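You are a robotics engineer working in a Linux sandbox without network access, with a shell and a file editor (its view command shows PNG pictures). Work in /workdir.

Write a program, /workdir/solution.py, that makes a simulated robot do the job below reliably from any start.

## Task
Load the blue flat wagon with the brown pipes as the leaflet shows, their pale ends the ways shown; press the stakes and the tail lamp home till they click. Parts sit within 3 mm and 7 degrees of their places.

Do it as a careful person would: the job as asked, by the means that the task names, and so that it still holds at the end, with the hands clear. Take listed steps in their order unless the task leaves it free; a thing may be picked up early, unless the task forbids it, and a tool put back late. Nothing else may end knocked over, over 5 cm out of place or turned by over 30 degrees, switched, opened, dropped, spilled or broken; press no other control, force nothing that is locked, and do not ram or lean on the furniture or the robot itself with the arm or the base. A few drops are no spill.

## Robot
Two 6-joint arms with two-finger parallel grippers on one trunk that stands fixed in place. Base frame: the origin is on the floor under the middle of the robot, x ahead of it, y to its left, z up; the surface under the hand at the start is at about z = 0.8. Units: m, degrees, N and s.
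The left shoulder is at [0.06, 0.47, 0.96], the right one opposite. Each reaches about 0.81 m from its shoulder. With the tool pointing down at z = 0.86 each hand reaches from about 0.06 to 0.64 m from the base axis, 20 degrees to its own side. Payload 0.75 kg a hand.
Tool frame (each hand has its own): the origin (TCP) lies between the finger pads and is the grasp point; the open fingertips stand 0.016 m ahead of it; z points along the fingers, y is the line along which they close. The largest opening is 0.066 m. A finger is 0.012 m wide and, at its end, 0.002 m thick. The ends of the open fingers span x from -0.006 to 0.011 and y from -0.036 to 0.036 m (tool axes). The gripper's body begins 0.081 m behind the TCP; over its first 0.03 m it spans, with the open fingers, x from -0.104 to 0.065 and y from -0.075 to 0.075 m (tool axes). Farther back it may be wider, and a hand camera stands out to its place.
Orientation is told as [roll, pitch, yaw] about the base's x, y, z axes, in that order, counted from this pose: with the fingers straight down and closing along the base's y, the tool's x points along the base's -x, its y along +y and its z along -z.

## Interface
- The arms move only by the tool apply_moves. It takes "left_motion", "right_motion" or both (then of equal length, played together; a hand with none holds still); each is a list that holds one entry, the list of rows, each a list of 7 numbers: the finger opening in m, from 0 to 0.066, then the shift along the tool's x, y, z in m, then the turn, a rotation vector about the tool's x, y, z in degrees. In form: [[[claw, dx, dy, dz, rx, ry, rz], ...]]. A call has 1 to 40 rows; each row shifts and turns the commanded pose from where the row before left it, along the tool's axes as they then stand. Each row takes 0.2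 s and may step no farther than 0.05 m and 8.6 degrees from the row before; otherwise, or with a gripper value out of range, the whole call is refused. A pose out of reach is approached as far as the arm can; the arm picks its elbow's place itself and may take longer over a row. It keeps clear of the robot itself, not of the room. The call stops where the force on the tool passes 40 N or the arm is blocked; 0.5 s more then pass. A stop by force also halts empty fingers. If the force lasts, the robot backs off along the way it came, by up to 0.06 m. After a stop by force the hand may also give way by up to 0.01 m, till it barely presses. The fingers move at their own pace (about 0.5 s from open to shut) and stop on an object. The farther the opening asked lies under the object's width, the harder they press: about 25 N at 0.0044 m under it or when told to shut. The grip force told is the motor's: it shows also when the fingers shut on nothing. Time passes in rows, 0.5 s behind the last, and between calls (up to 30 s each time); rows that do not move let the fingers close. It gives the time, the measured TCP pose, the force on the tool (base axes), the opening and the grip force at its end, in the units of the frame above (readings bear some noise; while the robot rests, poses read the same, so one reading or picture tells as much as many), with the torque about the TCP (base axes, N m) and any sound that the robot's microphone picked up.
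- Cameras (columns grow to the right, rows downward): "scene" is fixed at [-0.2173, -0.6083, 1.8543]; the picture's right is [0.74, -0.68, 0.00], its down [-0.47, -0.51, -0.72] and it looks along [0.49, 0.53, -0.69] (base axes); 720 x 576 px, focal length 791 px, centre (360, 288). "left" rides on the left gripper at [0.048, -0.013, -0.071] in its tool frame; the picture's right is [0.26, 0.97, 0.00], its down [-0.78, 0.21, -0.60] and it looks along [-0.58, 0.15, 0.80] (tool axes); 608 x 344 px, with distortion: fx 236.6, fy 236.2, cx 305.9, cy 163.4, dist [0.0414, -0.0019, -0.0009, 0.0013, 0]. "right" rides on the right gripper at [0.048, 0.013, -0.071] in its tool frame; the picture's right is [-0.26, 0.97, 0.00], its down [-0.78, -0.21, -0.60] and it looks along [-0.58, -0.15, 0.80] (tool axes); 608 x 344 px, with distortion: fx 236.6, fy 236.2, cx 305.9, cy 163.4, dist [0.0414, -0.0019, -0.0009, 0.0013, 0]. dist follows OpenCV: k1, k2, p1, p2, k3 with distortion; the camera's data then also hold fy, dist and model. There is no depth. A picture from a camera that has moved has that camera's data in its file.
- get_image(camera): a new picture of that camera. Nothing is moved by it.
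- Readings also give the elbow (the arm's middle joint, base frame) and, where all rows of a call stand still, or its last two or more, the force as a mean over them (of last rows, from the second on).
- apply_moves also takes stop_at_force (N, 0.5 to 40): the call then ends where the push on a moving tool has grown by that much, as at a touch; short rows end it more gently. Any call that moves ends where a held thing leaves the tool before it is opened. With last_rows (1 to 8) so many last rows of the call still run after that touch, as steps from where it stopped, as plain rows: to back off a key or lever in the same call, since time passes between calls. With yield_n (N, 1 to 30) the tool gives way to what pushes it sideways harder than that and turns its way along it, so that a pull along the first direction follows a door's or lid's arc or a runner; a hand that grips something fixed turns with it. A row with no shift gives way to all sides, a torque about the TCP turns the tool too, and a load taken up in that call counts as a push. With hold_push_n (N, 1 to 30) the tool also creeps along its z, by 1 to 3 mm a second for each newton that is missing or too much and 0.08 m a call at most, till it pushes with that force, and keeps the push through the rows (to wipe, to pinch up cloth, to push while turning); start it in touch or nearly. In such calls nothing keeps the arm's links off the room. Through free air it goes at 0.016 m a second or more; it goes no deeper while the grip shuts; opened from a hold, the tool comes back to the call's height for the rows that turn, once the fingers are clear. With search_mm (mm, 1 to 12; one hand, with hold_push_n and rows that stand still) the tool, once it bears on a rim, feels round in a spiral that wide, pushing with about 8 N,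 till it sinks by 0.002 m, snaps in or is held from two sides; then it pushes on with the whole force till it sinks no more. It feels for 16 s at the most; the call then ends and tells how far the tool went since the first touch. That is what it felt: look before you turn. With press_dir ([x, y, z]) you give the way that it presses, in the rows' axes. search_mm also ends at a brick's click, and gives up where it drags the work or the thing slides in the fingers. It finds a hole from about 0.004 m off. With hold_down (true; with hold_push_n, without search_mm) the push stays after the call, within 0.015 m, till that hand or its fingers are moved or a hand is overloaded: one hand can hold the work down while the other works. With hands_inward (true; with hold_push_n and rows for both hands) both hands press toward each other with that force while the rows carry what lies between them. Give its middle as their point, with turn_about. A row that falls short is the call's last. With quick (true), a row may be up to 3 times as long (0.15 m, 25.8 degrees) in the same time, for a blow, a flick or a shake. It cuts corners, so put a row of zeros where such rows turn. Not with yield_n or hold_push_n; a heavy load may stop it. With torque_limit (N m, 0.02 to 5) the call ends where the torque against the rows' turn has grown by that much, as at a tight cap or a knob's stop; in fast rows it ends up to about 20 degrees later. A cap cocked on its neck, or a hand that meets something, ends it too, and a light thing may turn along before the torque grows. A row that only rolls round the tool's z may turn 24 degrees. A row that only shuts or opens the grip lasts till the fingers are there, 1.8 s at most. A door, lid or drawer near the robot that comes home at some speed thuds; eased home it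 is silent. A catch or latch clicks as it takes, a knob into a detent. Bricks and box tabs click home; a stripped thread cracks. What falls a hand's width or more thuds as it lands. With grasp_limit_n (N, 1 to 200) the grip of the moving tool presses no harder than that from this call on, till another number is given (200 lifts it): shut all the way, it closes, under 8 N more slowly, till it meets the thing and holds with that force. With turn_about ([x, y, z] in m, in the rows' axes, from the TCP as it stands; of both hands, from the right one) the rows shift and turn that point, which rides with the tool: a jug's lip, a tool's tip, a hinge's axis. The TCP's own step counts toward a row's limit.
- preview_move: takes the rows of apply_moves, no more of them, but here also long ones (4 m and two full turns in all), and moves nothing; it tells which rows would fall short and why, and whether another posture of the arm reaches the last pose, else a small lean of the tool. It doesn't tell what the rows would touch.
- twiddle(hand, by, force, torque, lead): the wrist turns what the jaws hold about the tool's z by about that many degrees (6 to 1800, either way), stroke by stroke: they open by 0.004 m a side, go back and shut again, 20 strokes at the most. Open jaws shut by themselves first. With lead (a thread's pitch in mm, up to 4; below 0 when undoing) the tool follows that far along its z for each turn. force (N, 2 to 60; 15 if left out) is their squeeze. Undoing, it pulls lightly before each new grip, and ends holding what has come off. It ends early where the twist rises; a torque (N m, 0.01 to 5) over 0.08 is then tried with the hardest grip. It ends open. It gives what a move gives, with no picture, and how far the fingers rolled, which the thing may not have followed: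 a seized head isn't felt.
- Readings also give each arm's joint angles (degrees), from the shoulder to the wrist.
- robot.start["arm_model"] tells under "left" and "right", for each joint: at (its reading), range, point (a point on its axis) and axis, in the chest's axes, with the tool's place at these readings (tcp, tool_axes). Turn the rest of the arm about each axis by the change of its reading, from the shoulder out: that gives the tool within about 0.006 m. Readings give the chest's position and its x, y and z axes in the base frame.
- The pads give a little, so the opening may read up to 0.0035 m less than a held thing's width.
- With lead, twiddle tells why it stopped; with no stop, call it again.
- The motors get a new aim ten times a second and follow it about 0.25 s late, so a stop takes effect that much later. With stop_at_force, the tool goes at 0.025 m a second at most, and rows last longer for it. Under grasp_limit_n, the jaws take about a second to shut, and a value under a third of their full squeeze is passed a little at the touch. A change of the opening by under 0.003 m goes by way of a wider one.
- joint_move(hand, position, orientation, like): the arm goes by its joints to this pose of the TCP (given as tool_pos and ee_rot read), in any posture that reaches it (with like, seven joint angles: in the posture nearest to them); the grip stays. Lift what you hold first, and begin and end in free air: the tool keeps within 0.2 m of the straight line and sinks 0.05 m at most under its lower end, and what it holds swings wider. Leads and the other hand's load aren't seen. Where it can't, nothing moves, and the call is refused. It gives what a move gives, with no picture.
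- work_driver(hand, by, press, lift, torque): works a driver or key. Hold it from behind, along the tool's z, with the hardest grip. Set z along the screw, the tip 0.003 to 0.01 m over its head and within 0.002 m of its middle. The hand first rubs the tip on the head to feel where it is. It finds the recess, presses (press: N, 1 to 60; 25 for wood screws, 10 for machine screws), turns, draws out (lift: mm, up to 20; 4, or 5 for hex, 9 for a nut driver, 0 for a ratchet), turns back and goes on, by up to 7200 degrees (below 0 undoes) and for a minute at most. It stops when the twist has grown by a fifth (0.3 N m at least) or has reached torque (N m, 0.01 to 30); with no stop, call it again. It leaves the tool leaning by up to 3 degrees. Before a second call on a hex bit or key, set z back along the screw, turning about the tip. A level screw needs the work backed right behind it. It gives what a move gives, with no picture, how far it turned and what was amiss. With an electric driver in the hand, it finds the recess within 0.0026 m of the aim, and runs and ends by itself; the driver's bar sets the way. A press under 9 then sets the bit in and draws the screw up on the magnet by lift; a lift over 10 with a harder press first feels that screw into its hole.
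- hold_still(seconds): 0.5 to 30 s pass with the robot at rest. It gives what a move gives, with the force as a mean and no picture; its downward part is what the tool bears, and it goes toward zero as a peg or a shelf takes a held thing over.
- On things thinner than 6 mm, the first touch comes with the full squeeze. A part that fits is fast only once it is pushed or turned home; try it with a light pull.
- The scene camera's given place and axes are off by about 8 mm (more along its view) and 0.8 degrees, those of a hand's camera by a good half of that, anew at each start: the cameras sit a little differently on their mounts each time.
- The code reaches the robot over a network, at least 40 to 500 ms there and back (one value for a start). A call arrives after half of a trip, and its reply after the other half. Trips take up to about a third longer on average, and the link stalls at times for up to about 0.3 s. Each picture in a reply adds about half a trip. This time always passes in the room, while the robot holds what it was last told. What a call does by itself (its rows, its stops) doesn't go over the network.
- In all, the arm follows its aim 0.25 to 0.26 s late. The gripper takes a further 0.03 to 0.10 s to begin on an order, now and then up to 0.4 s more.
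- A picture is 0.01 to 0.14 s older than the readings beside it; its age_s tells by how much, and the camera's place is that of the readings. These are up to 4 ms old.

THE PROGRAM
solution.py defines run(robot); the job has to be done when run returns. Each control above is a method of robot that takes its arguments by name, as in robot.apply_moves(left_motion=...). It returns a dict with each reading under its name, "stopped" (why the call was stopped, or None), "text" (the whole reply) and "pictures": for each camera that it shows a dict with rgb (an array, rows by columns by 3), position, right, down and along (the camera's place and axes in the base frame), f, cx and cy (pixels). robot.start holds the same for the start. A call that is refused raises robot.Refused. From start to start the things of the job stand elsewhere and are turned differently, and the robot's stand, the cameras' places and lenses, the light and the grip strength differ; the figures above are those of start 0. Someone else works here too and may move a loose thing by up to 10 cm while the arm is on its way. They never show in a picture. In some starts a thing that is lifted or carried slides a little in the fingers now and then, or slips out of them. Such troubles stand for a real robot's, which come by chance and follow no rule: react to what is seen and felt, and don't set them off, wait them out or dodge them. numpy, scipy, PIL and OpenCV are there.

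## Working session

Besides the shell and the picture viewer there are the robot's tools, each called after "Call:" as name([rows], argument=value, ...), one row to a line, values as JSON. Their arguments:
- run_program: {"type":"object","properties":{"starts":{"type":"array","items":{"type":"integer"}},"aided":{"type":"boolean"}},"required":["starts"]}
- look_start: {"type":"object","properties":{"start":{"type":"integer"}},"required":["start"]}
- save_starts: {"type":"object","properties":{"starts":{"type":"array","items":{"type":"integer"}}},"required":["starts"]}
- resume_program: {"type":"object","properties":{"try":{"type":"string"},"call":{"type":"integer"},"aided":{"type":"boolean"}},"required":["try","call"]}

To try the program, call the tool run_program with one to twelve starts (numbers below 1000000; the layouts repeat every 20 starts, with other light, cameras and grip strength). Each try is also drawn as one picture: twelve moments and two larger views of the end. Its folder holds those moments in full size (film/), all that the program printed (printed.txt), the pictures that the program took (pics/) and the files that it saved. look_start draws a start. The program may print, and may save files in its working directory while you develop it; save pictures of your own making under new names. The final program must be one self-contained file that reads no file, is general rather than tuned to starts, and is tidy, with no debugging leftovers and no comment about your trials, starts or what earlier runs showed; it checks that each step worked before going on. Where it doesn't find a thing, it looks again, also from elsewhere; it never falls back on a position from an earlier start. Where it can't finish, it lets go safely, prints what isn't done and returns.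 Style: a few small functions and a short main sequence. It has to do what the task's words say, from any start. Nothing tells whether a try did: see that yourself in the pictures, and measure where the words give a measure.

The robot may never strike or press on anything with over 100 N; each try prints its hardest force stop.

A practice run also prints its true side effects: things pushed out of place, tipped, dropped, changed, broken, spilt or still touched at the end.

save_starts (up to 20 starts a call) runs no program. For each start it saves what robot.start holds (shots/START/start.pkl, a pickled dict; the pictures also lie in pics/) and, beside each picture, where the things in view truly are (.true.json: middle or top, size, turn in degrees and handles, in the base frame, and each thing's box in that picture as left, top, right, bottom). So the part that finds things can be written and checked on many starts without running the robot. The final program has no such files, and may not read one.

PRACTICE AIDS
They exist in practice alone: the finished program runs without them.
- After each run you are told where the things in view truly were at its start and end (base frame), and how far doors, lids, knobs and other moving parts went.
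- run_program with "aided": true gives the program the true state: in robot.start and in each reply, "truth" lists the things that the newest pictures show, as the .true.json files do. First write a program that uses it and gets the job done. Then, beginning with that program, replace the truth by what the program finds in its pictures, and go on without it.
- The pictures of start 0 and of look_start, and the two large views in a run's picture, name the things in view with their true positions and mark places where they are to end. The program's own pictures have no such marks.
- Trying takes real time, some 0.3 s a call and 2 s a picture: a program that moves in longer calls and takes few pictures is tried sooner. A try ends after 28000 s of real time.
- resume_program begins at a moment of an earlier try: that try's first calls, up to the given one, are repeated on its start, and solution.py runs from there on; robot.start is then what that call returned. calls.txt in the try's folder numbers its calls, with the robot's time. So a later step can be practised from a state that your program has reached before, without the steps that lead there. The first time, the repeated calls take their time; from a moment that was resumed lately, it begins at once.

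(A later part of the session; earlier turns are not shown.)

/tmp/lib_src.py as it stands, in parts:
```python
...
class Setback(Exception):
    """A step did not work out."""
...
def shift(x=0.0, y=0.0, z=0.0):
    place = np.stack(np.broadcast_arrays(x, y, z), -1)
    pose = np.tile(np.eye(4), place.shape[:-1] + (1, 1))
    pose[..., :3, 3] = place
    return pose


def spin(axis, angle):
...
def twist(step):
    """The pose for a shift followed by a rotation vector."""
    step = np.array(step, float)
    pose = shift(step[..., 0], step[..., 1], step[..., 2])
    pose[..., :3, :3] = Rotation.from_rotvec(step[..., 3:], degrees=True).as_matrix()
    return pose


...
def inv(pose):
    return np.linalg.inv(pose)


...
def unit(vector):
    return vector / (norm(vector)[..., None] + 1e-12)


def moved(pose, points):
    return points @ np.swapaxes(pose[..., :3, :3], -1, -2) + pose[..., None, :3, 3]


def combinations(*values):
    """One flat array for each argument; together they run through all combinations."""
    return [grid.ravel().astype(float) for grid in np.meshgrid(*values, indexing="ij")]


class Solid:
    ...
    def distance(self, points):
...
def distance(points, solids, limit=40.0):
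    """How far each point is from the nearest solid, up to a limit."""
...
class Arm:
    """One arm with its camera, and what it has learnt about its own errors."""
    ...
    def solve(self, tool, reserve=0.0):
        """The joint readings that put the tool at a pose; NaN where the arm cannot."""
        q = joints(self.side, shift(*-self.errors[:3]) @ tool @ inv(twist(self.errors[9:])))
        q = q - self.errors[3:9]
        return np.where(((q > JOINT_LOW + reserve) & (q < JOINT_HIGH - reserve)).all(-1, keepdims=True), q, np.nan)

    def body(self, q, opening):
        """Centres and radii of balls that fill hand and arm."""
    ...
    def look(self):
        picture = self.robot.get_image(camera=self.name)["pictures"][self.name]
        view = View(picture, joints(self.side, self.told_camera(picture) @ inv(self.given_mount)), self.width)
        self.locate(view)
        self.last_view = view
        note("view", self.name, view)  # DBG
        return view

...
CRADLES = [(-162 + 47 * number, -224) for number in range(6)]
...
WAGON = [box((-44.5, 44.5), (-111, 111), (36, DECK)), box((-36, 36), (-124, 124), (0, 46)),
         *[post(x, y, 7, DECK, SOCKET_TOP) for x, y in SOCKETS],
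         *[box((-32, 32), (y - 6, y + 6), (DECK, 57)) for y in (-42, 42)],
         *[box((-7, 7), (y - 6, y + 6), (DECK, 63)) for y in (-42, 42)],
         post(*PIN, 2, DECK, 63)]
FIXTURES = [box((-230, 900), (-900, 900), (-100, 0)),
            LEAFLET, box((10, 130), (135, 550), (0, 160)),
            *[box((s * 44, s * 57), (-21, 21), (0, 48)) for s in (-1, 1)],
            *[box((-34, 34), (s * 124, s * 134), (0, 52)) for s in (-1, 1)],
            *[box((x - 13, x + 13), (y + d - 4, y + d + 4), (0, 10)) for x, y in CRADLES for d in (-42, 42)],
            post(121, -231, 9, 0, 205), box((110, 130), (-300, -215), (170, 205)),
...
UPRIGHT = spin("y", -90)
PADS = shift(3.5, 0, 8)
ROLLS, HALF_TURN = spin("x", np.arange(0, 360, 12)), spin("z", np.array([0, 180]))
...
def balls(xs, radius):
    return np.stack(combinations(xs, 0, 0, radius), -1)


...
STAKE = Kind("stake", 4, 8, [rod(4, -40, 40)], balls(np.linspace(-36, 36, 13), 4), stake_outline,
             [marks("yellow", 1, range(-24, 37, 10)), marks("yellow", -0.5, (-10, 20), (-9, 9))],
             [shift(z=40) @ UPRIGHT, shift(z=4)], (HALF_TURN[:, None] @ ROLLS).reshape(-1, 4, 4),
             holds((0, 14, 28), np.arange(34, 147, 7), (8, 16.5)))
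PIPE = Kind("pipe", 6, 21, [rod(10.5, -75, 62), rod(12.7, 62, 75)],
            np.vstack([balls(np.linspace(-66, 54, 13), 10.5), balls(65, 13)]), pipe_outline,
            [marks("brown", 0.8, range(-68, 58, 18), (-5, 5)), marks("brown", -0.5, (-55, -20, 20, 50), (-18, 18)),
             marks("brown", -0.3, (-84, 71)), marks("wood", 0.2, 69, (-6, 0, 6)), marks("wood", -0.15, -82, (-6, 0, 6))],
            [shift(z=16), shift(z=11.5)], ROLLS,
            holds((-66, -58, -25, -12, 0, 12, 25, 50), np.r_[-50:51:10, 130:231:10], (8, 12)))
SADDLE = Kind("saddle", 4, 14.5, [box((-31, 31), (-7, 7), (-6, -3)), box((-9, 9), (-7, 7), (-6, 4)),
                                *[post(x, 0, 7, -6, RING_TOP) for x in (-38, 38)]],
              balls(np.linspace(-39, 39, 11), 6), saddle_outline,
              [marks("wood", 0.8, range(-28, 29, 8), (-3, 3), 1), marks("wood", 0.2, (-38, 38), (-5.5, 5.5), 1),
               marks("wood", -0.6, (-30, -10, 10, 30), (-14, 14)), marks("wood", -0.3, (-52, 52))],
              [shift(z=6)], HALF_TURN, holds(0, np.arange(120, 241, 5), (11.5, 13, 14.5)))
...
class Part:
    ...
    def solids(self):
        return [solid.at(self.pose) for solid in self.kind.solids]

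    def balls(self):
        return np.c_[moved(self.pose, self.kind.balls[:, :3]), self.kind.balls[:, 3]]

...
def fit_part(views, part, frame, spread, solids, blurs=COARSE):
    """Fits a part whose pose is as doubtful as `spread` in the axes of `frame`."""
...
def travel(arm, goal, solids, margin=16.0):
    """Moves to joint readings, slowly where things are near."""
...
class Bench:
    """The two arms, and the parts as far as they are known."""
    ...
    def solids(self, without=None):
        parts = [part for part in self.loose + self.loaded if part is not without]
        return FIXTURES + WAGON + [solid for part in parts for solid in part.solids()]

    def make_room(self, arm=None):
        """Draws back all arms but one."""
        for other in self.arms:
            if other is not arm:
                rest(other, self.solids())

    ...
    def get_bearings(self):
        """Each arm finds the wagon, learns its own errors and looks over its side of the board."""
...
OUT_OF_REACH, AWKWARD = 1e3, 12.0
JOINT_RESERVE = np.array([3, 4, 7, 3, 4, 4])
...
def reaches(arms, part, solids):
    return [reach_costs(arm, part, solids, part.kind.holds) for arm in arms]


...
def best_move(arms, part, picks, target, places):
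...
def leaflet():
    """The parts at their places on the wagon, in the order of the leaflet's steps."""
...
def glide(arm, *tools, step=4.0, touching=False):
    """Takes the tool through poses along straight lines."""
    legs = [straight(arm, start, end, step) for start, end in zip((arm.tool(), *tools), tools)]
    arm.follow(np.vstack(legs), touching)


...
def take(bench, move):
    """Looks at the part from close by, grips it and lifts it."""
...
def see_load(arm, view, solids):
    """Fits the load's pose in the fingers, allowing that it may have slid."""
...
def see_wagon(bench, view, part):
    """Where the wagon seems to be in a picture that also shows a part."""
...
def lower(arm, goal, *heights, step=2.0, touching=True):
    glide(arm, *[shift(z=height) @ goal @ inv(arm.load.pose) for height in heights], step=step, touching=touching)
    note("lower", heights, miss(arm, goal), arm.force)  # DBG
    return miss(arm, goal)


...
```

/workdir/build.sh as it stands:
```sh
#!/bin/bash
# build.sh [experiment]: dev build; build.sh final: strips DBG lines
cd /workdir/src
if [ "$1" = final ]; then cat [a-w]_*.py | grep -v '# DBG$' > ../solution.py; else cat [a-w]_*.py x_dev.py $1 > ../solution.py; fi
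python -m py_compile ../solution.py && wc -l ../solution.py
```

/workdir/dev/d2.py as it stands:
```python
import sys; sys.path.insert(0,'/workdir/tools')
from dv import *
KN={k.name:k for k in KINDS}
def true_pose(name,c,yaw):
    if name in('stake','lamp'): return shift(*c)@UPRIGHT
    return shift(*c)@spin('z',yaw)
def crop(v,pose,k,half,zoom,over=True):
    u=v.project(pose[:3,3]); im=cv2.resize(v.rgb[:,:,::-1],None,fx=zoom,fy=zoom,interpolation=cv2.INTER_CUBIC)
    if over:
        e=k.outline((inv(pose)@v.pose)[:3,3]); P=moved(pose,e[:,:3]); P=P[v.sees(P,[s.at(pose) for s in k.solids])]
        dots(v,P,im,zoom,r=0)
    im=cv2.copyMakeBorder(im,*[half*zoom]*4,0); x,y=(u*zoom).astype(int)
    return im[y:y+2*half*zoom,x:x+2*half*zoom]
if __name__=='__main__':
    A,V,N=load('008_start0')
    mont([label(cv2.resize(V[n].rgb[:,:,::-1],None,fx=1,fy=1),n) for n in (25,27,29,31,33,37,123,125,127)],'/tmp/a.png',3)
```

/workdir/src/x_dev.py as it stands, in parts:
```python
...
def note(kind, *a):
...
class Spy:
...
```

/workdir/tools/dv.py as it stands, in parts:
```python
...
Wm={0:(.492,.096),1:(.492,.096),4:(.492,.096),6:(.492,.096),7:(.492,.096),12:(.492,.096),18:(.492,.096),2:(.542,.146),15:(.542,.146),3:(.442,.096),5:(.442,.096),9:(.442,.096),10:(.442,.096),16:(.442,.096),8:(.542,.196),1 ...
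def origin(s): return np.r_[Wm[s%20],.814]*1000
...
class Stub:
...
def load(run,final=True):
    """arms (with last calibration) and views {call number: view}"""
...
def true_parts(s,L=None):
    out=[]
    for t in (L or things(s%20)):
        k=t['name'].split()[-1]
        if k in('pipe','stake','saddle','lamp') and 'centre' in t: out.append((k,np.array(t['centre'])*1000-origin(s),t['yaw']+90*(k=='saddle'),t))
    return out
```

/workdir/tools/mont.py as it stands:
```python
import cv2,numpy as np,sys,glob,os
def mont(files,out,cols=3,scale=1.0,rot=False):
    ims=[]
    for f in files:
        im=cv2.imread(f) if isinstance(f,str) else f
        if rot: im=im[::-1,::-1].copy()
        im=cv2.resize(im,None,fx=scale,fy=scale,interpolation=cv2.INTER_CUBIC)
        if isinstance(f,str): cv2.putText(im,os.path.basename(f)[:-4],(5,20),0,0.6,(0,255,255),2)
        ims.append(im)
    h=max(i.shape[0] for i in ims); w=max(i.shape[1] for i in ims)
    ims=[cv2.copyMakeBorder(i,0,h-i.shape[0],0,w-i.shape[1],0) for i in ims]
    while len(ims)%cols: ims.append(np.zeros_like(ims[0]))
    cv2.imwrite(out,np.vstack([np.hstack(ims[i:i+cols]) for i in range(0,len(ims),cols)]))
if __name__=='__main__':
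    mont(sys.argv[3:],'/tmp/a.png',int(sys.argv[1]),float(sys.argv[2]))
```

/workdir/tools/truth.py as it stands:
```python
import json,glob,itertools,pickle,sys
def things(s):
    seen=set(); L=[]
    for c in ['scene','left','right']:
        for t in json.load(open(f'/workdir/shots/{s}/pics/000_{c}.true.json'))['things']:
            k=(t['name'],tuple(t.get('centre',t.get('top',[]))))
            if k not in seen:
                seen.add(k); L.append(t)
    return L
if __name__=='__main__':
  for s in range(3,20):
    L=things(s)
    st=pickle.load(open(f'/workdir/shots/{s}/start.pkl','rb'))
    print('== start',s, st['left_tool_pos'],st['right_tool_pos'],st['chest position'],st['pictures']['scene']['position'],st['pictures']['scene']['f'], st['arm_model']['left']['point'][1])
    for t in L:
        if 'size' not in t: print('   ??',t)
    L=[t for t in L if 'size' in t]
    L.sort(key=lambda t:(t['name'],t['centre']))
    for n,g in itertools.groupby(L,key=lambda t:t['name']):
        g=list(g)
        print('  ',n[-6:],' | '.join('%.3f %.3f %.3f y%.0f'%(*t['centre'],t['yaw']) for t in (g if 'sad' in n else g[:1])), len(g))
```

```bash
cd /workdir && cat > dev/lay.py <<'E'
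import sys; sys.path.insert(0,'/workdir/tools')
from dv import *
for s in range(20):
    print(s, Wm[s], ' '.join('%s(%.0f,%.0f,%.0f°)'%(k[:2],c[0],c[1],y%180) for k,c,y,t in true_parts(s) if k!='stake' and not(k=='pipe' and abs(c[1]+224)<8)))
E
python dev/lay.py; python - <<'E'
import sys; sys.path.insert(0,'/workdir/tools')
from dv import *
for s in range(20):
    print(s, ' '.join('(%.0f,%.0f)'%(c[0],c[1]) for k,c,y,t in true_parts(s) if k=='stake'))
E
```

```text
0 (0.492, 0.096) sa(76,17,118°) sa(-143,-56,5°) sa(52,-84,92°) sa(-96,-113,179°) la(-131,342,168°)
1 (0.492, 0.096) sa(-89,39,14°) sa(-161,1,86°) sa(-128,-64,0°) sa(86,-45,64°) la(-160,361,41°)
2 (0.542, 0.146) sa(-113,43,148°) sa(-128,-16,0°) sa(-116,-75,166°) sa(-128,-112,0°) la(-151,304,25°)
3 (0.442, 0.096) sa(-96,78,73°) sa(-128,-16,0°) sa(-128,-64,0°) sa(-128,-112,0°) la(-128,266,11°)
4 (0.492, 0.096) sa(-128,32,0°) sa(-128,-16,0°) sa(-88,-60,3°) sa(-128,-112,0°) la(-134,359,172°)
5 (0.442, 0.096) sa(-135,364,80°) sa(-128,-16,0°) sa(-128,-64,0°) sa(-128,-112,0°) la(-82,108,172°)
6 (0.492, 0.096) sa(-126,19,171°) sa(-128,-16,0°) sa(73,-78,126°) sa(-143,-78,170°) la(-142,284,90°)
7 (0.492, 0.096) sa(-114,43,146°) sa(-128,-16,0°) sa(-128,-64,0°) sa(85,-6,81°) pi(74,-138,89°) la(-108,112,110°)
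8 (0.542, 0.196) sa(-63,64,110°) sa(86,-5,121°) sa(-144,18,44°) sa(-154,-113,162°) la(-162,322,18°)
9 (0.442, 0.096) sa(-56,-83,89°) sa(-128,-16,0°) sa(-128,-64,0°) sa(-128,-112,0°) la(-89,74,172°)
10 (0.442, 0.096) sa(77,-5,74°) sa(-139,22,114°) sa(-128,-64,0°) sa(-128,-112,0°) la(-92,29,132°)
11 (0.592, 0.096) sa(-159,41,10°) sa(-128,-16,0°) sa(-128,-64,0°) sa(-128,-112,0°) la(-117,370,26°)
12 (0.492, 0.096) sa(85,-101,147°) sa(-128,-16,0°) sa(-128,-64,0°) sa(-99,18,173°) la(-140,318,64°)
13 (0.542, 0.096) sa(-89,47,157°) sa(-128,-16,0°) sa(-152,-79,9°) sa(-128,-112,0°) pi(93,-52,74°) pi(87,-249,145°) la(-133,327,165°)
14 (0.442, 0.146) sa(-128,32,0°) sa(-128,-16,0°) sa(-128,-64,0°) sa(73,-93,118°) la(-132,368,72°)
15 (0.542, 0.146) sa(-128,32,0°) sa(-128,-16,0°) sa(-128,-64,0°) sa(-97,-126,4°) la(-149,324,148°)
16 (0.442, 0.096) sa(-88,58,134°) sa(-161,-27,170°) sa(-138,-74,173°) la(-160,334,48°)
17 (0.492, 0.146) sa(-86,67,75°) sa(-128,-16,0°) sa(-158,-62,163°) sa(-128,-112,0°) la(-140,260,98°)
18 (0.492, 0.096) sa(-101,66,95°) sa(-128,-16,0°) sa(-128,-64,0°) sa(-128,-112,0°) la(-125,379,46°)
19 (0.442, 0.146) sa(-128,32,0°) sa(-128,-16,0°) pi(-68,-253,90°) sa(72,-70,99°) sa(-152,-63,10°) la(-118,319,35°)
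0 (-142,229) (-142,183) (-142,137) (-142,91)
1 (-142,229) (-142,183) (-142,137) (-142,91)
2 (-142,229) (-142,183) (-142,137) (-142,91)
3 (-142,229) (-142,183) (-142,137) (-142,91)
4 (-142,229) (-142,183) (-142,137) (-142,91)
5 (-142,229) (-142,183) (-142,137) (-142,91)
6 (-142,229) (-142,183) (-142,137) (-142,91)
7 (-142,229) (-142,183) (-142,137) (-142,91)
8 (-142,229) (-142,183) (-142,137) (-142,91)
9 (-142,229) (-142,183) (-142,137) (-142,91)
10 (-142,229) (-142,183) (-142,137) (-142,91)
11 (-142,229) (-142,183) (-142,137) (-142,91)
12 (-142,229) (-142,183) (-142,137) (-142,91)
13 (-142,229) (-142,183) (-142,137) (-142,91)
14 (-142,229) (-142,183) (-142,137) (-142,91)
15 (-142,229) (-142,183) (-142,137) (-142,91)
16 (-142,229) (-142,183) (-142,137) (-142,91)
17 (-142,229) (-142,183) (-142,137) (-142,91)
18 (-142,229) (-142,183) (-142,137) (-142,91)
19 (-142,229) (-142,183) (-142,137) (-142,91)
```

```bash
cd /workdir && cat dev/p6.py | head -40; cat dev/k1.py | head -70; cat tools/sim.py | head -30
```

```text
import sys; sys.path.insert(0,'/workdir/tools'); sys.path.insert(0,'/workdir/dev')
from d2 import *
s=13
arms=[Arm(Stub(s),h) for h in('left','right')]
for a in arms: a.errors[:3]=a.shoulder-origin(s)
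parts=[Part(KN[n],true_pose(n,c,y)) for n,c,y,t in true_parts(s)]
p=[p for p in parts if p.kind is PIPE and p.pose[0,3]>90][0]
sol=FIXTURES+WAGON+[x for o in parts if o is not p for x in o.solids()]
for yaws in ((0,),(-20,20),(-40,40)):
  for arm in arms:
    pl,y,r,l,f=combinations((-71,-62,-45,45,58,70),yaws,np.arange(-48,49,6),np.arange(-65,66,5),(0,180))
    T=shift(x=pl)@spin('z',y)@spin('x',r)@spin('y',180+l)@spin('z',f)@shift(-3.5,0,-13); tools=p.pose@T
    q=arm.solve(np.stack([tools,tools@shift(z=-15),tools@shift(z=-32),shift(z=24)@tools]),7)
    u=~np.isnan(q).any((0,2))&(tools[:,2,2]<-0.3)
    if not u.any(): continue
    c,rr=arm.body(q[:,u],28); g=distance(c,sol,60.)-rr-np.clip(np.r_[10-arm.balls[:,2],np.full(11,200)]/30,0,8); gm=g.min((0,2))
    for b in np.argsort(-gm)[:2]:
        k=g[:,b].min(0).argmin(); print(arm.name,'%.1f'%gm[b],'ball',k,c[g[:,b,k].argmin(),b,k].round(),np.c_[pl,y,r,l,f][u][b],q[0,u][b].round())
# kinematic dry run on true layouts (no vision, no physics)
import sys; sys.path.insert(0,'/workdir/tools'); sys.path.insert(0,'/workdir/dev')
import dv; from d2 import *
G=dv.__dict__; L=[]; S={}
def nt(k,*a):
    if k=='plan': L.append('%s%s %s %.0f s%.0f'%(a[0][:2],'' if a[3] else '~',a[1][0],a[2],a[4][0]))

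    if k=='SETBACK': L.append('!!'+a[0])
G['note']=nt
def follow(self,path,touching=False):
    if np.isnan(path).any(): raise Setback('the place is out of reach')
    self.q=path[-1]; S['t']+=0.5+0.2*len(path); self.has_clicked=touching
def grip(self,o): self.opening=o; self.width=o or S['kind'].width; S['t']+=1.1
def look(self):
    v=View(S['start']['pictures'][self.name],self.q,self.width); self.locate(v); self.last_view=v; v.number=0; S['n']+=1; return v
Arm.follow,Arm.grip,Arm.look,Arm.force=follow,grip,look,0
class F: pass
def fp(views,part,*a):
    f=F(); f.pose,f.share,f.seen=part.pose,1,1; S['kind']=part.kind; sn=part.edges(views[0],a[2],np.eye(4))[1]
    if sn<0.3: L.append('(seen %.2f)'%sn)
    return f
G['fit_part']=fp; G['see_load']=lambda arm,view,solids: None; G['see_wagon']=lambda *a: np.eye(4)
G['print']=lambda *a: None
Bench.find_missing=lambda self,near: None
def dry(s,edit=None):
    L.clear(); S.update(t=0,n=0,start=Stub(s).start); t0=time.time()
    b=Bench(Stub(s))
    for a in b.arms: a.errors[:3]=a.shoulder-origin(s); a.look()
    b.loose=[Part(KN[n],true_pose(n,c,y)) for n,c,y,t in true_parts(s)]
    if not any(p.kind is LAMP for p in b.loose): b.loose.append(Part(LAMP,shift(-134,350,12)@UPRIGHT))
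    if edit: edit(b)
    steps=leaflet()
    try:
        b.make_room(); clear_away(b,steps); L.append('//')
        for h in steps: bring_home(b,h)
        b.make_room()
    except Setback as e: L.append('END '+str(e))
    import builtins; builtins.print(s,'%.0fs sim%.0f n%d'%(time.time()-t0,S['t'],S['n']),'|'.join(L)[:330],flush=True)
if __name__=='__main__':
    for s in map(int,sys.argv[1:]): dry(s)
"""Kinematic stand-in robot (no pictures) for catching slips in the code."""
```

View /workdir/runs/013_start20/film.png

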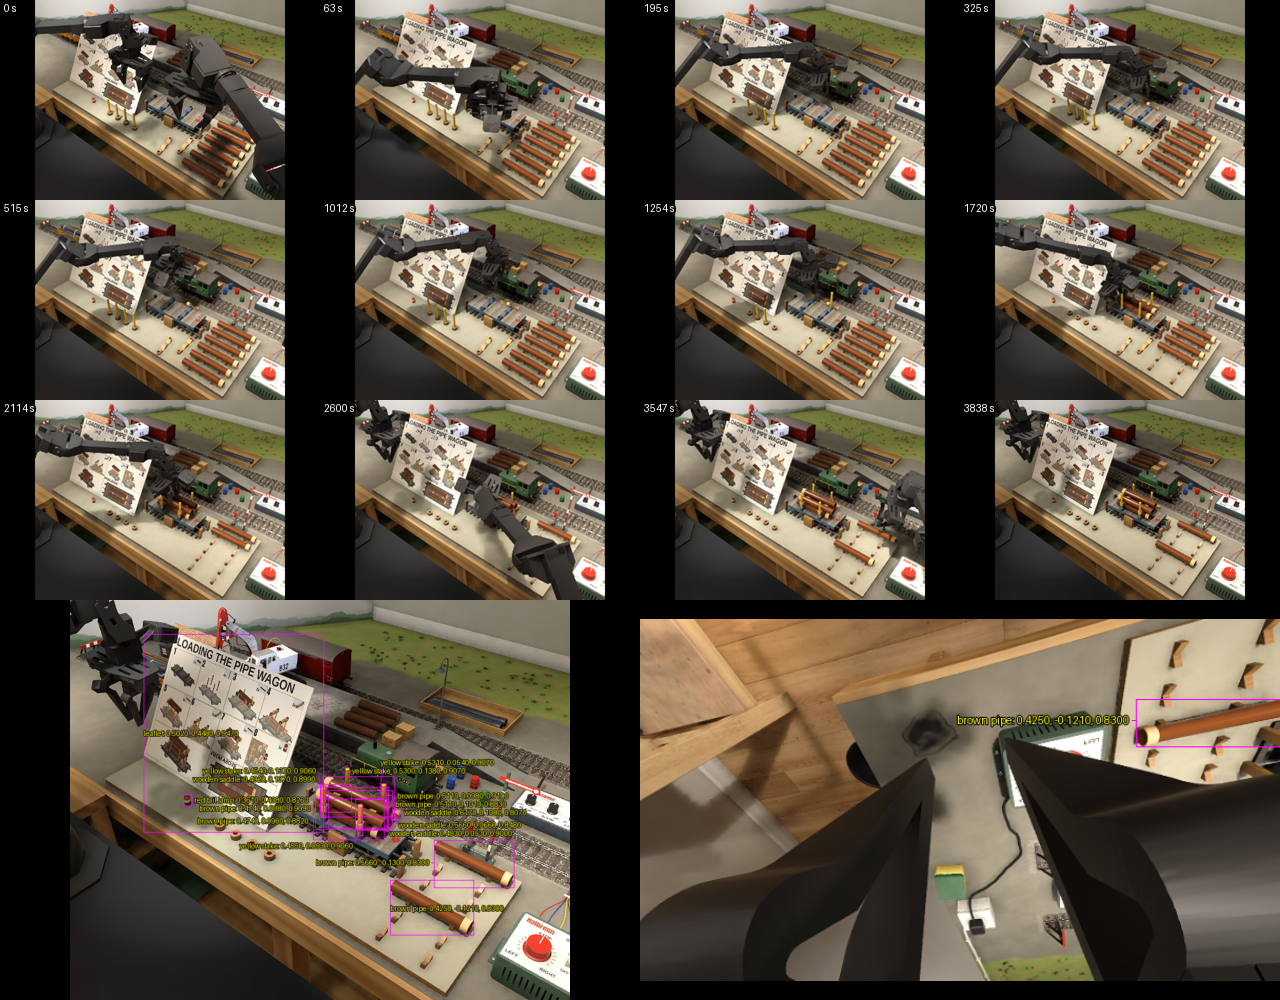

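```bash
cd /workdir && cat > dev/p7.py <<'E'
import sys; sys.path.insert(0,'/workdir/tools'); sys.path.insert(0,'/workdir/dev')
from d2 import *
s=int(sys.argv[1]); ROLL=eval(sys.argv[2]); PL=eval(sys.argv[3])
arms=[Arm(Stub(s),h) for h in('left','right')]
for a in arms: a.errors[:3]=a.shoulder-origin(s)
pipes=[Part(PIPE,shift(x,y,16)@spin('z',-90)) for x,y in CRADLES]
sol=FIXTURES+WAGON+[x for o in pipes for x in o.solids()]
pl,r,l,f=combinations(PL,ROLL,np.arange(-60,61,5),(0,180))
T=shift(x=pl)@spin('x',r)@spin('y',180+l)@spin('z',f)@shift(-3.6,0,-13)
tips=np.stack(combinations((-1.1,8.4),(-10,10),16),-1); T=shift(z=-4-moved(T,tips)[...,2].min(1))@T
def best(p):
    out=(-99,'')
    for arm in arms:
        tools=p@T
        q=arm.solve(np.stack([tools,tools@shift(z=-15),tools@shift(z=-32),shift(z=24)@tools]),np.array([3,4,6,3,4,4]))
        u=~np.isnan(q).any((0,2))
        if not u.any(): continue
        c,rr=arm.body(q[:,u],20); g=(distance(c,sol[1:],60.)-rr).min((0,2)); b=g.argmax()
        if g[b]>out[0]: out=(g[b],arm.name[0],l[u][b],r[u][b],pl[u][b])
    return out
if __name__=='__main__':
  for x in (72,80,88):
    print('x',x)
    for y in (80,50,20,-10,-40,-70,-100):
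        print('%4d'%y,' '.join('%4.0f%1s'%best(shift(x,y,6)@spin('z',yaw))[:2] for yaw in (50,60,70,80,90,100,110,120,130,140)))
E
cd dev; python p7.py 0 "(0,)" "(0,)"; python p7.py 0 "(-15,-10,-5,0,5,10,15)" "(0,)"
```

```text
x 72
  80   -8l   -7l   -7l  -15l  -14l  -15l  -15l  -15l  -15l  -21l
  50  -99   -99   -33l  -22l  -21l   -4l   -5l   -6l   -6l   -9l
  20  -99   -99   -99   -35l  -13l  -10l  -10l  -11l  -10l  -11l
 -10  -37r  -29r  -99   -32l  -23l  -13l  -13l  -12l  -12l  -11l
 -40  -28r  -16r  -20r  -99   -17l  -10l  -11l  -11l  -12l  -13l
 -70  -17r  -14r  -13r  -21r  -27l  -11l  -13l  -13l  -13l  -13l
-100  -10r  -10r   -5r   -4r  -99   -19l  -17l  -16l  -17l  -16l
x 80
  80   -5l  -99   -32l  -33l  -32l  -32l  -31l  -28l  -27l  -29l
  50  -99   -99   -42l  -41l  -23l  -21l  -18l  -15l  -10l   -6l
  20  -99   -99   -99   -32l  -33l  -12l   -7l   -8l   -7l  -10l
 -10  -99   -99   -99   -44l  -27l  -10l  -13l  -11l  -11l  -11l
 -40  -28r  -16r  -18r  -99   -34l  -11l  -10l   -8l  -10l  -10l
 -70  -16r  -13r  -14r  -32r  -34l  -14l   -9l  -13l  -12l  -13l
-100   -8r   -6r   -1r   -9r  -99   -22l  -23l  -17l  -17l  -17l
x 88
  80   -0l  -99   -40l  -45l  -44l  -33l  -32l  -30l  -28l  -29l
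  50  -99   -99   -99   -35l  -41l  -37l  -20l  -17l  -13l   -8l
  20  -99   -99   -99   -41l  -41l  -30l   -9l   -3l   -5l   -7l
 -10  -99   -99   -99   -99   -35l  -22l   -7l   -7l   -8l   -9l
 -40  -24r  -20r  -99   -99   -32l  -14l  -10l   -8l   -3l   -6l
 -70  -16r  -12r  -18r  -99   -99   -19l  -17l  -10l   -9l   -9l
-100   -6r   -3r   -5r  -19r  -99   -20l  -19l  -17l  -17l  -17l
x 72
  80   -8l   -7l   -7l   -8l   -6l   -6l   -7l   -7l   -9l   -7l
  50   -8l   -9l   -7l   -9l   -5l   -4l   -5l   -6l   -6l   -9l
  20   -7l   -8l   -6l   -9l  -11l  -10l  -10l  -10l   -9l  -10l
 -10  -11l  -12l  -11l  -12l  -11l  -11l  -11l  -11l  -11l  -11l
 -40  -20r  -15r  -12l  -11l  -10l  -10l  -11l   -8l   -7l   -7l
 -70  -13r  -12r  -13r   -8l   -9l  -11l  -12l  -12l  -11l   -9l
-100   -4r   -7r   -5r   -4r   -4r   -1r  -13l  -14l  -11l  -14l
x 80
  80   -5l   -8l   -6l   -3l   -3l   -4l   -4l   -6l   -5l   -6l
  50   -2l   -4l   -6l   -5l   -2l   -2l   -4l   -4l   -7l   -6l
  20   -3l   -4l   -5l   -9l   -8l   -7l   -7l   -8l   -7l   -8l
 -10  -11l  -11l  -10l  -10l   -9l  -10l  -12l  -11l  -10l  -10l
 -40  -17r  -16r   -8l   -8l   -9l   -8l   -8l   -7l   -6l   -4l
 -70  -11r  -12r  -10r   -6l   -6l   -8l   -9l  -12l  -10l   -7l
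-100   -3r   -5r   -1r    0r    1r  -13l  -12l  -13l  -13l  -17l
x 88
  80   -0l   -2l   -2l   -2l    2l    0l   -1l    2l   -1l   -5l
  50   -1l   -0l   -3l   -0l    2l    2l    1l   -1l   -1l   -4l
  20   -2l   -2l   -4l   -6l   -5l   -4l   -3l   -3l   -5l   -5l
 -10  -10l   -6l   -7l   -7l   -7l   -7l   -7l   -5l   -7l   -5l
 -40  -21r  -16r  -17l   -6l   -6l   -9l   -6l   -4l   -3l   -0l
 -70  -10r  -12r   -8r   -3l   -5l   -5l  -10l  -10l   -5l   -6l
-100   -1r   -2r    3r    3r    2r  -11l  -13l  -12l  -14l  -17l
```

```bash
cd /workdir && cat > dev/p8.py <<'E'
import sys; sys.path.insert(0,'/workdir/tools'); sys.path.insert(0,'/workdir/dev')
from d2 import *
s=int(sys.argv[1]); ROLL=eval(sys.argv[2]); PL=eval(sys.argv[3]); YS=eval(sys.argv[4]); YAWS=eval(sys.argv[5])
arms=[Arm(Stub(s),h) for h in('left','right')]
for a in arms: a.errors[:3]=a.shoulder-origin(s)
pipes=[Part(PIPE,shift(x,y,16)@spin('z',-90)) for x,y in CRADLES]
sol=FIXTURES+WAGON+[x for o in pipes for x in o.solids()]
pl,r,l,f=combinations(PL,ROLL,np.arange(-60,61,3),(0,180))
T=shift(x=pl)@spin('x',r)@spin('y',180+l)@spin('z',f)@shift(-3.6,0,-13)
tips=np.stack(combinations((-1.1,8.4),(-10,10),16),-1); T=shift(z=-4-moved(T,tips)[...,2].min(1))@T
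def best(p):
    out=(-99,'',0,0,0,'')
    if (distance(moved(p,SADDLE.balls[:,:3]),sol[1:])-7.5).min()<0: return (-88,'',0,0,0,'')
    for arm in arms:
        tools=p@T
        q=arm.solve(np.stack([tools,tools@shift(z=-15),tools@shift(z=-32),shift(z=24)@tools]),np.array([3,4,6,3,4,4]))
        u=~np.isnan(q).any((0,2))
        if not u.any(): continue
        c,rr=arm.body(q[:,u],20); G=(distance(c,sol[1:],60.)-rr).min(0); g=G.min(1); b=g.argmax(); k=G[b].argmin()
        if g[b]>out[0]: out=(g[b],arm.name[0],l[u][b],r[u][b],pl[u][b],'F' if k<72 else 'R' if k<84 else 'C' if k<86 else 'M' if k<90 else 'A')
    return out
print('    ',' '.join('%9d'%y for y in YAWS))
for x in (72,82,92):
    print('x',x)
    for y in YS:
        print('%4d'%y,' '.join('%4.0f%1s%1s%3.0f'%(b[0],b[1],b[5],b[2]) if b[0]>-9 else ' '*9 for yaw in YAWS for b in [best(shift(x,y,6)@spin('z',yaw))]))
E
cd dev; python p8.py 0 "(0,)" "(0,)" "(-80,-95,-105,-115,-125)" "range(10,100,10)";  python p8.py 0 "(0,)" "(-38,38)" "(-60,-80,-95,-105,-115)" "range(10,100,10)"
```

```text
            10        20        30        40        50        60        70        80        90
x 72
 -80                                                                                          
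 -95                                                               -7rM-39   -6rR-39          
-105                                           -8rF-27   -8rF-27   -4rF-30                    
-115                                 -8rF-27   -9rF-39   -4rF-33                              
-125                                 -9rF-33   -6rF-24                                        
x 82
 -80                                                               -8rR-39                    
 -95                                           -7rF-33   -4rF-30   -2rR-36                    
-105                                 -7rF-33   -8rF-30   -3rC-42                              
-115                       -6rF-27   -7rF-27   -4rF-36                                        
-125             -4rF-27   -7rF-24   -6rF-33                                                  
x 92
 -80                                                     -6rF-39                              
 -95                                           -3rF-33   -0rR-33   -8rR-39                    
-105                       -9rF-30   -5rF-33    0rF-30   -1rR-33                              
-115             -9rF-30   -3rF-30   -1rF-30                                                  
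-125   -9rF-30   -5rC-30   -2rF-30                                                            
            10        20        30        40        50        60        70        80        90
x 72
 -60                                                                         -8rF-39          
 -80                                                               -8rF-39   -4rR-30          
 -95                                                     -9rF-27   -6rF-24                    
-105                                           -8rF-42   -5rF-33                              
-115                                 -8rF-42   -3rF-33   -5rR-39                              
x 82
 -60                                                               -8rF-36   -8rR-39          
 -80                                                               -2rF-27                    
 -95                                                     -6rF-27   -6rR-24                    
-105                                           -7rF-27                                        
-115                       -5rM-39   -7rF-45   -6rR-39                                        
x 92
 -60                                                               -3rF-36                    
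 -80                                                     -5rF-36   -7rR-30                    
 -95                                           -7rF-27   -3rF-24                              
-105                                 -9rF-30   -9rF-21   -6rF-24                              
-115                       -7rM-42   -6rR-45                                                  
```

```bash
cd /workdir && python - <<'E'
import cv2,numpy as np
a=cv2.imread('start0/pics/000_scene.png'); print(a.shape)
import glob
print(glob.glob('runs/013_start20/film/*')[:14])
ims=[cv2.imread(f) for f in sorted(glob.glob('runs/013_start20/film/*'))]
im=ims[2][120:420,250:650]; im2=ims[0][0:380,150:720]
g=lambda i:np.uint8(255*(i/255.)**0.55)
cv2.imwrite('/tmp/a.png',cv2.resize(g(im2),None,fx=2,fy=2,interpolation=cv2.INTER_CUBIC))
E
```

```text
(576, 720, 3)
['runs/013_start20/film/08_2114s.png', 'runs/013_start20/film/10_3547s.png', 'runs/013_start20/film/06_1254s.png', 'runs/013_start20/film/05_1012s.png', 'runs/013_start20/film/04_515s.png', 'runs/013_start20/film/02_195s.png', 'runs/013_start20/film/11_3838s.png', 'runs/013_start20/film/03_325s.png', 'runs/013_start20/film/00_0s.png', 'runs/013_start20/film/01_63s.png', 'runs/013_start20/film/07_1720s.png', 'runs/013_start20/film/09_2600s.png']
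```

View /tmp/a.png

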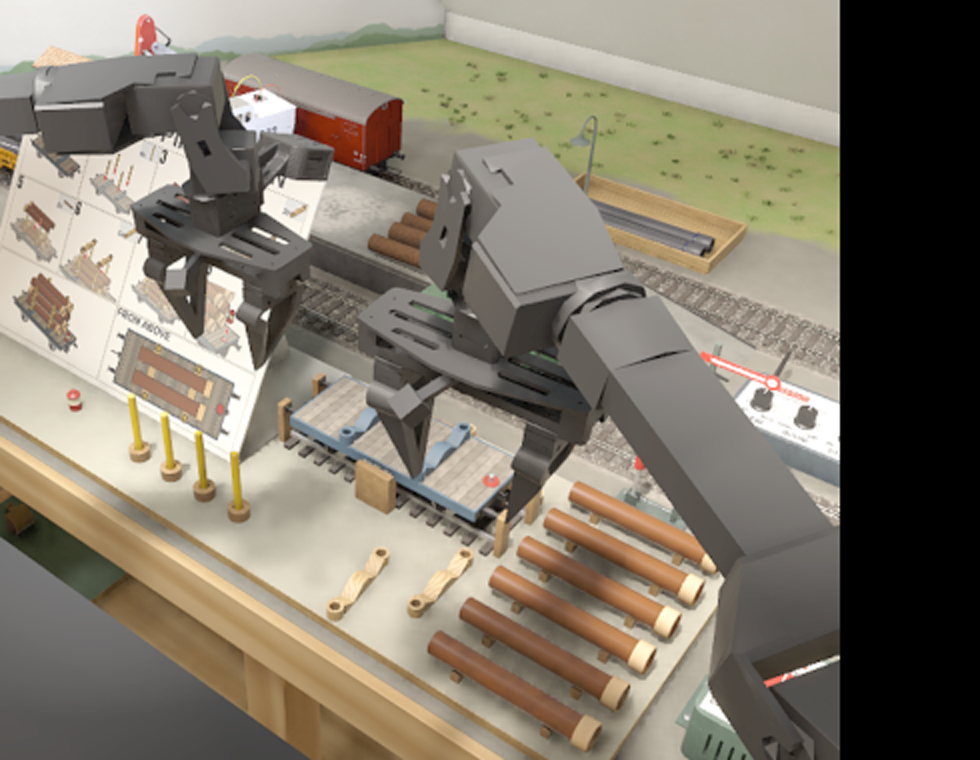

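```bash
cd /workdir && cp -r src old/src_013 && cat > src/y_hook.py <<'E'

def ring_cost(arm, stake, solids, holds, motions):
    poses = stake.pose @ STAKE.turns
    tools = poses[:, None] @ inv(holds)
    tilt = np.degrees(np.arccos(np.clip(-tools[..., 2, 2], -1, 1)))
    costs, usable = np.square(tilt / 45), tilt < 70
    for stage, motion in enumerate(motions):
        q = arm.solve((motion @ tools)[usable], JOINT_RESERVE * (1 - 0.6 * (len(holds) == 1)))
        usable[usable] = reached = ~np.isnan(q[:, 0])
        q = q[reached]
        centres, radii = arm.body(q, 14)
        gaps = distance(centres, solids, 60.0) - radii - np.clip(np.r_[10 - arm.balls[:, 2], np.full(11, 200)] / 30, 0, 8)
        strain = np.square(np.maximum(60 - q[:, 2], 0) / 15) + np.square(np.maximum(30 - q[:, 4], 0) / 12)
        costs[usable] += (strain + np.square(q[:, 3] / 70) + np.square(q[:, 5] / 150) + np.exp(-np.minimum(gaps, 20) / 2).sum(1) / 2) / len(motions)
        usable[usable] = gaps.min(1) > 0
    costs = np.where(usable, costs, OUT_OF_REACH)
    return costs.min(0), poses[costs.argmin(0)]

def hook_motions(pose, over):
    ring = moved(pose, np.array([[38., 0, 0]]))[0]; far = moved(pose, np.array([[-38., 0, 0]]))[0]
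    drag = shift(x=max(108 - ring[0], 0)) if over else shift(x=max(75 - ring[0], 0) * (ring[0] > 0))
    there = moved(drag, ring[None])[0]
    sink = shift(z=-8 * over) @ drag
    tip = shift(*there) @ twist((0, 0, 0, *(15 * unit(np.cross(Z, there - far))))) @ shift(*-there) @ sink
    return ring, [shift(z=24), np.eye(4), drag, sink, tip, shift(z=35) @ tip, shift(z=75) @ tip]

def snap(bench, arm, tag):
    v = arm.look(); note('SNAP', tag, v.number, arm.width)
    bench.left.robot.get_image(camera='scene')

def run(robot):
    robot = Spy(robot)
    bench, steps = Bench(robot), leaflet()
    try:
        bench.get_bearings()
        over = OVER[int(round(robot.start['truth'][0]['centre'][0] * 0)) if False else 0]
        saddle = max((p for p in bench.loose if p.kind is SADDLE), key=lambda p: p.pose[0, 3])
        options = []
        for arm, turn in itertools.product(bench.arms, HALF_TURN):
            pose = saddle.pose @ turn
            if over and pose[0, 0] < -0.1: continue
            ring, motions = hook_motions(pose, over)
            target = Part(STAKE, shift(*ring[:2], 40.5) @ UPRIGHT)
            if (distance(target.balls()[:, :3], bench.solids(saddle)[1:]) - 4).min() < 2: continue
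            there = ring_cost(arm, target, bench.solids(saddle), STAKE.holds, motions)
            for stake in [p for p in bench.loose if p.kind is STAKE]:
                move = best_move([arm], stake, reaches([arm], stake, bench.solids(stake)), target, [there])
                options.append((move.cost, move, pose))
        cost, move, pose = min(options, key=lambda o: o[0]); arm = move.arm
        note('HOOK', arm.name, cost, pose[:3, 3], pose[:3, 0], (inv(move.hold) @ PADS)[:3, 3], move.hold[:3, 0])
        bench.make_room(arm); take(bench, move)
        saddle.pose = pose
        ring, motions = hook_motions(pose, over)
        (c,), (goal,) = ring_cost(arm, move.target, bench.solids(saddle), arm.load.pose[None], motions)
        travel(arm, arm.solve(shift(z=24) @ goal @ inv(arm.load.pose)), bench.solids())
        note('hover', c, arm.q)
        def aim():
            view = arm.look(); held = see_load(arm, view, bench.solids())
            wagon = see_wagon(bench, view, held)
            fit = fit_part([view], Part(SADDLE, wagon @ saddle.pose), wagon @ shift(*saddle.pose[:3, 3]), (1.5, 1.5, 0.3, 0.4, 0.4, 2), bench.solids(saddle) + held.solids())
            note('overlay', view.number, 'saddle', fit.pose, wagon)
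            saddle.pose = inv(wagon) @ fit.pose
            note('ring', view.number, saddle.pose[:3, 3], saddle.pose[:3, 0], fit.share, fit.seen)
            ring = moved(fit.pose, np.array([[38., 0, 0]]))[0]
            return shift(*(ring + 34.5 * Z - goal[:3, 3])) @ goal
        goal = aim()
        for attempt in range(8):
            lower(arm, goal, 17, step=3, touching=False)
            goal = aim()
            if lower(arm, goal, 14, 1, step=1.2)[2] < 6: break
        else:
            raise Setback('no ring')
        lower(arm, goal, -1)
        snap(bench, arm, 'in')
        ring, motions = hook_motions(saddle.pose, over)
        base = goal @ inv(arm.load.pose)
        glide(arm, motions[2] @ base, motions[3] @ base, step=2, touching=True); snap(bench, arm, 'sunk')
        glide(arm, motions[4] @ base, step=2, touching=True); snap(bench, arm, 'tipped')
        glide(arm, shift(z=20) @ motions[4] @ base, step=2); snap(bench, arm, 'up20')
        robot.hold_still(seconds=15); snap(bench, arm, 'held15')
        glide(arm, motions[6] @ base, step=4); snap(bench, arm, 'up75')
        glide(arm, shift(x=-60) @ motions[6] @ base, step=6); snap(bench, arm, 'over')
        robot.hold_still(seconds=15); snap(bench, arm, 'held15')
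    except (Setback, robot.Refused) as problem:
        print(problem)
OVER = [0]
E
./build.sh y_hook.py
```

```text
1606 ../solution.py
```

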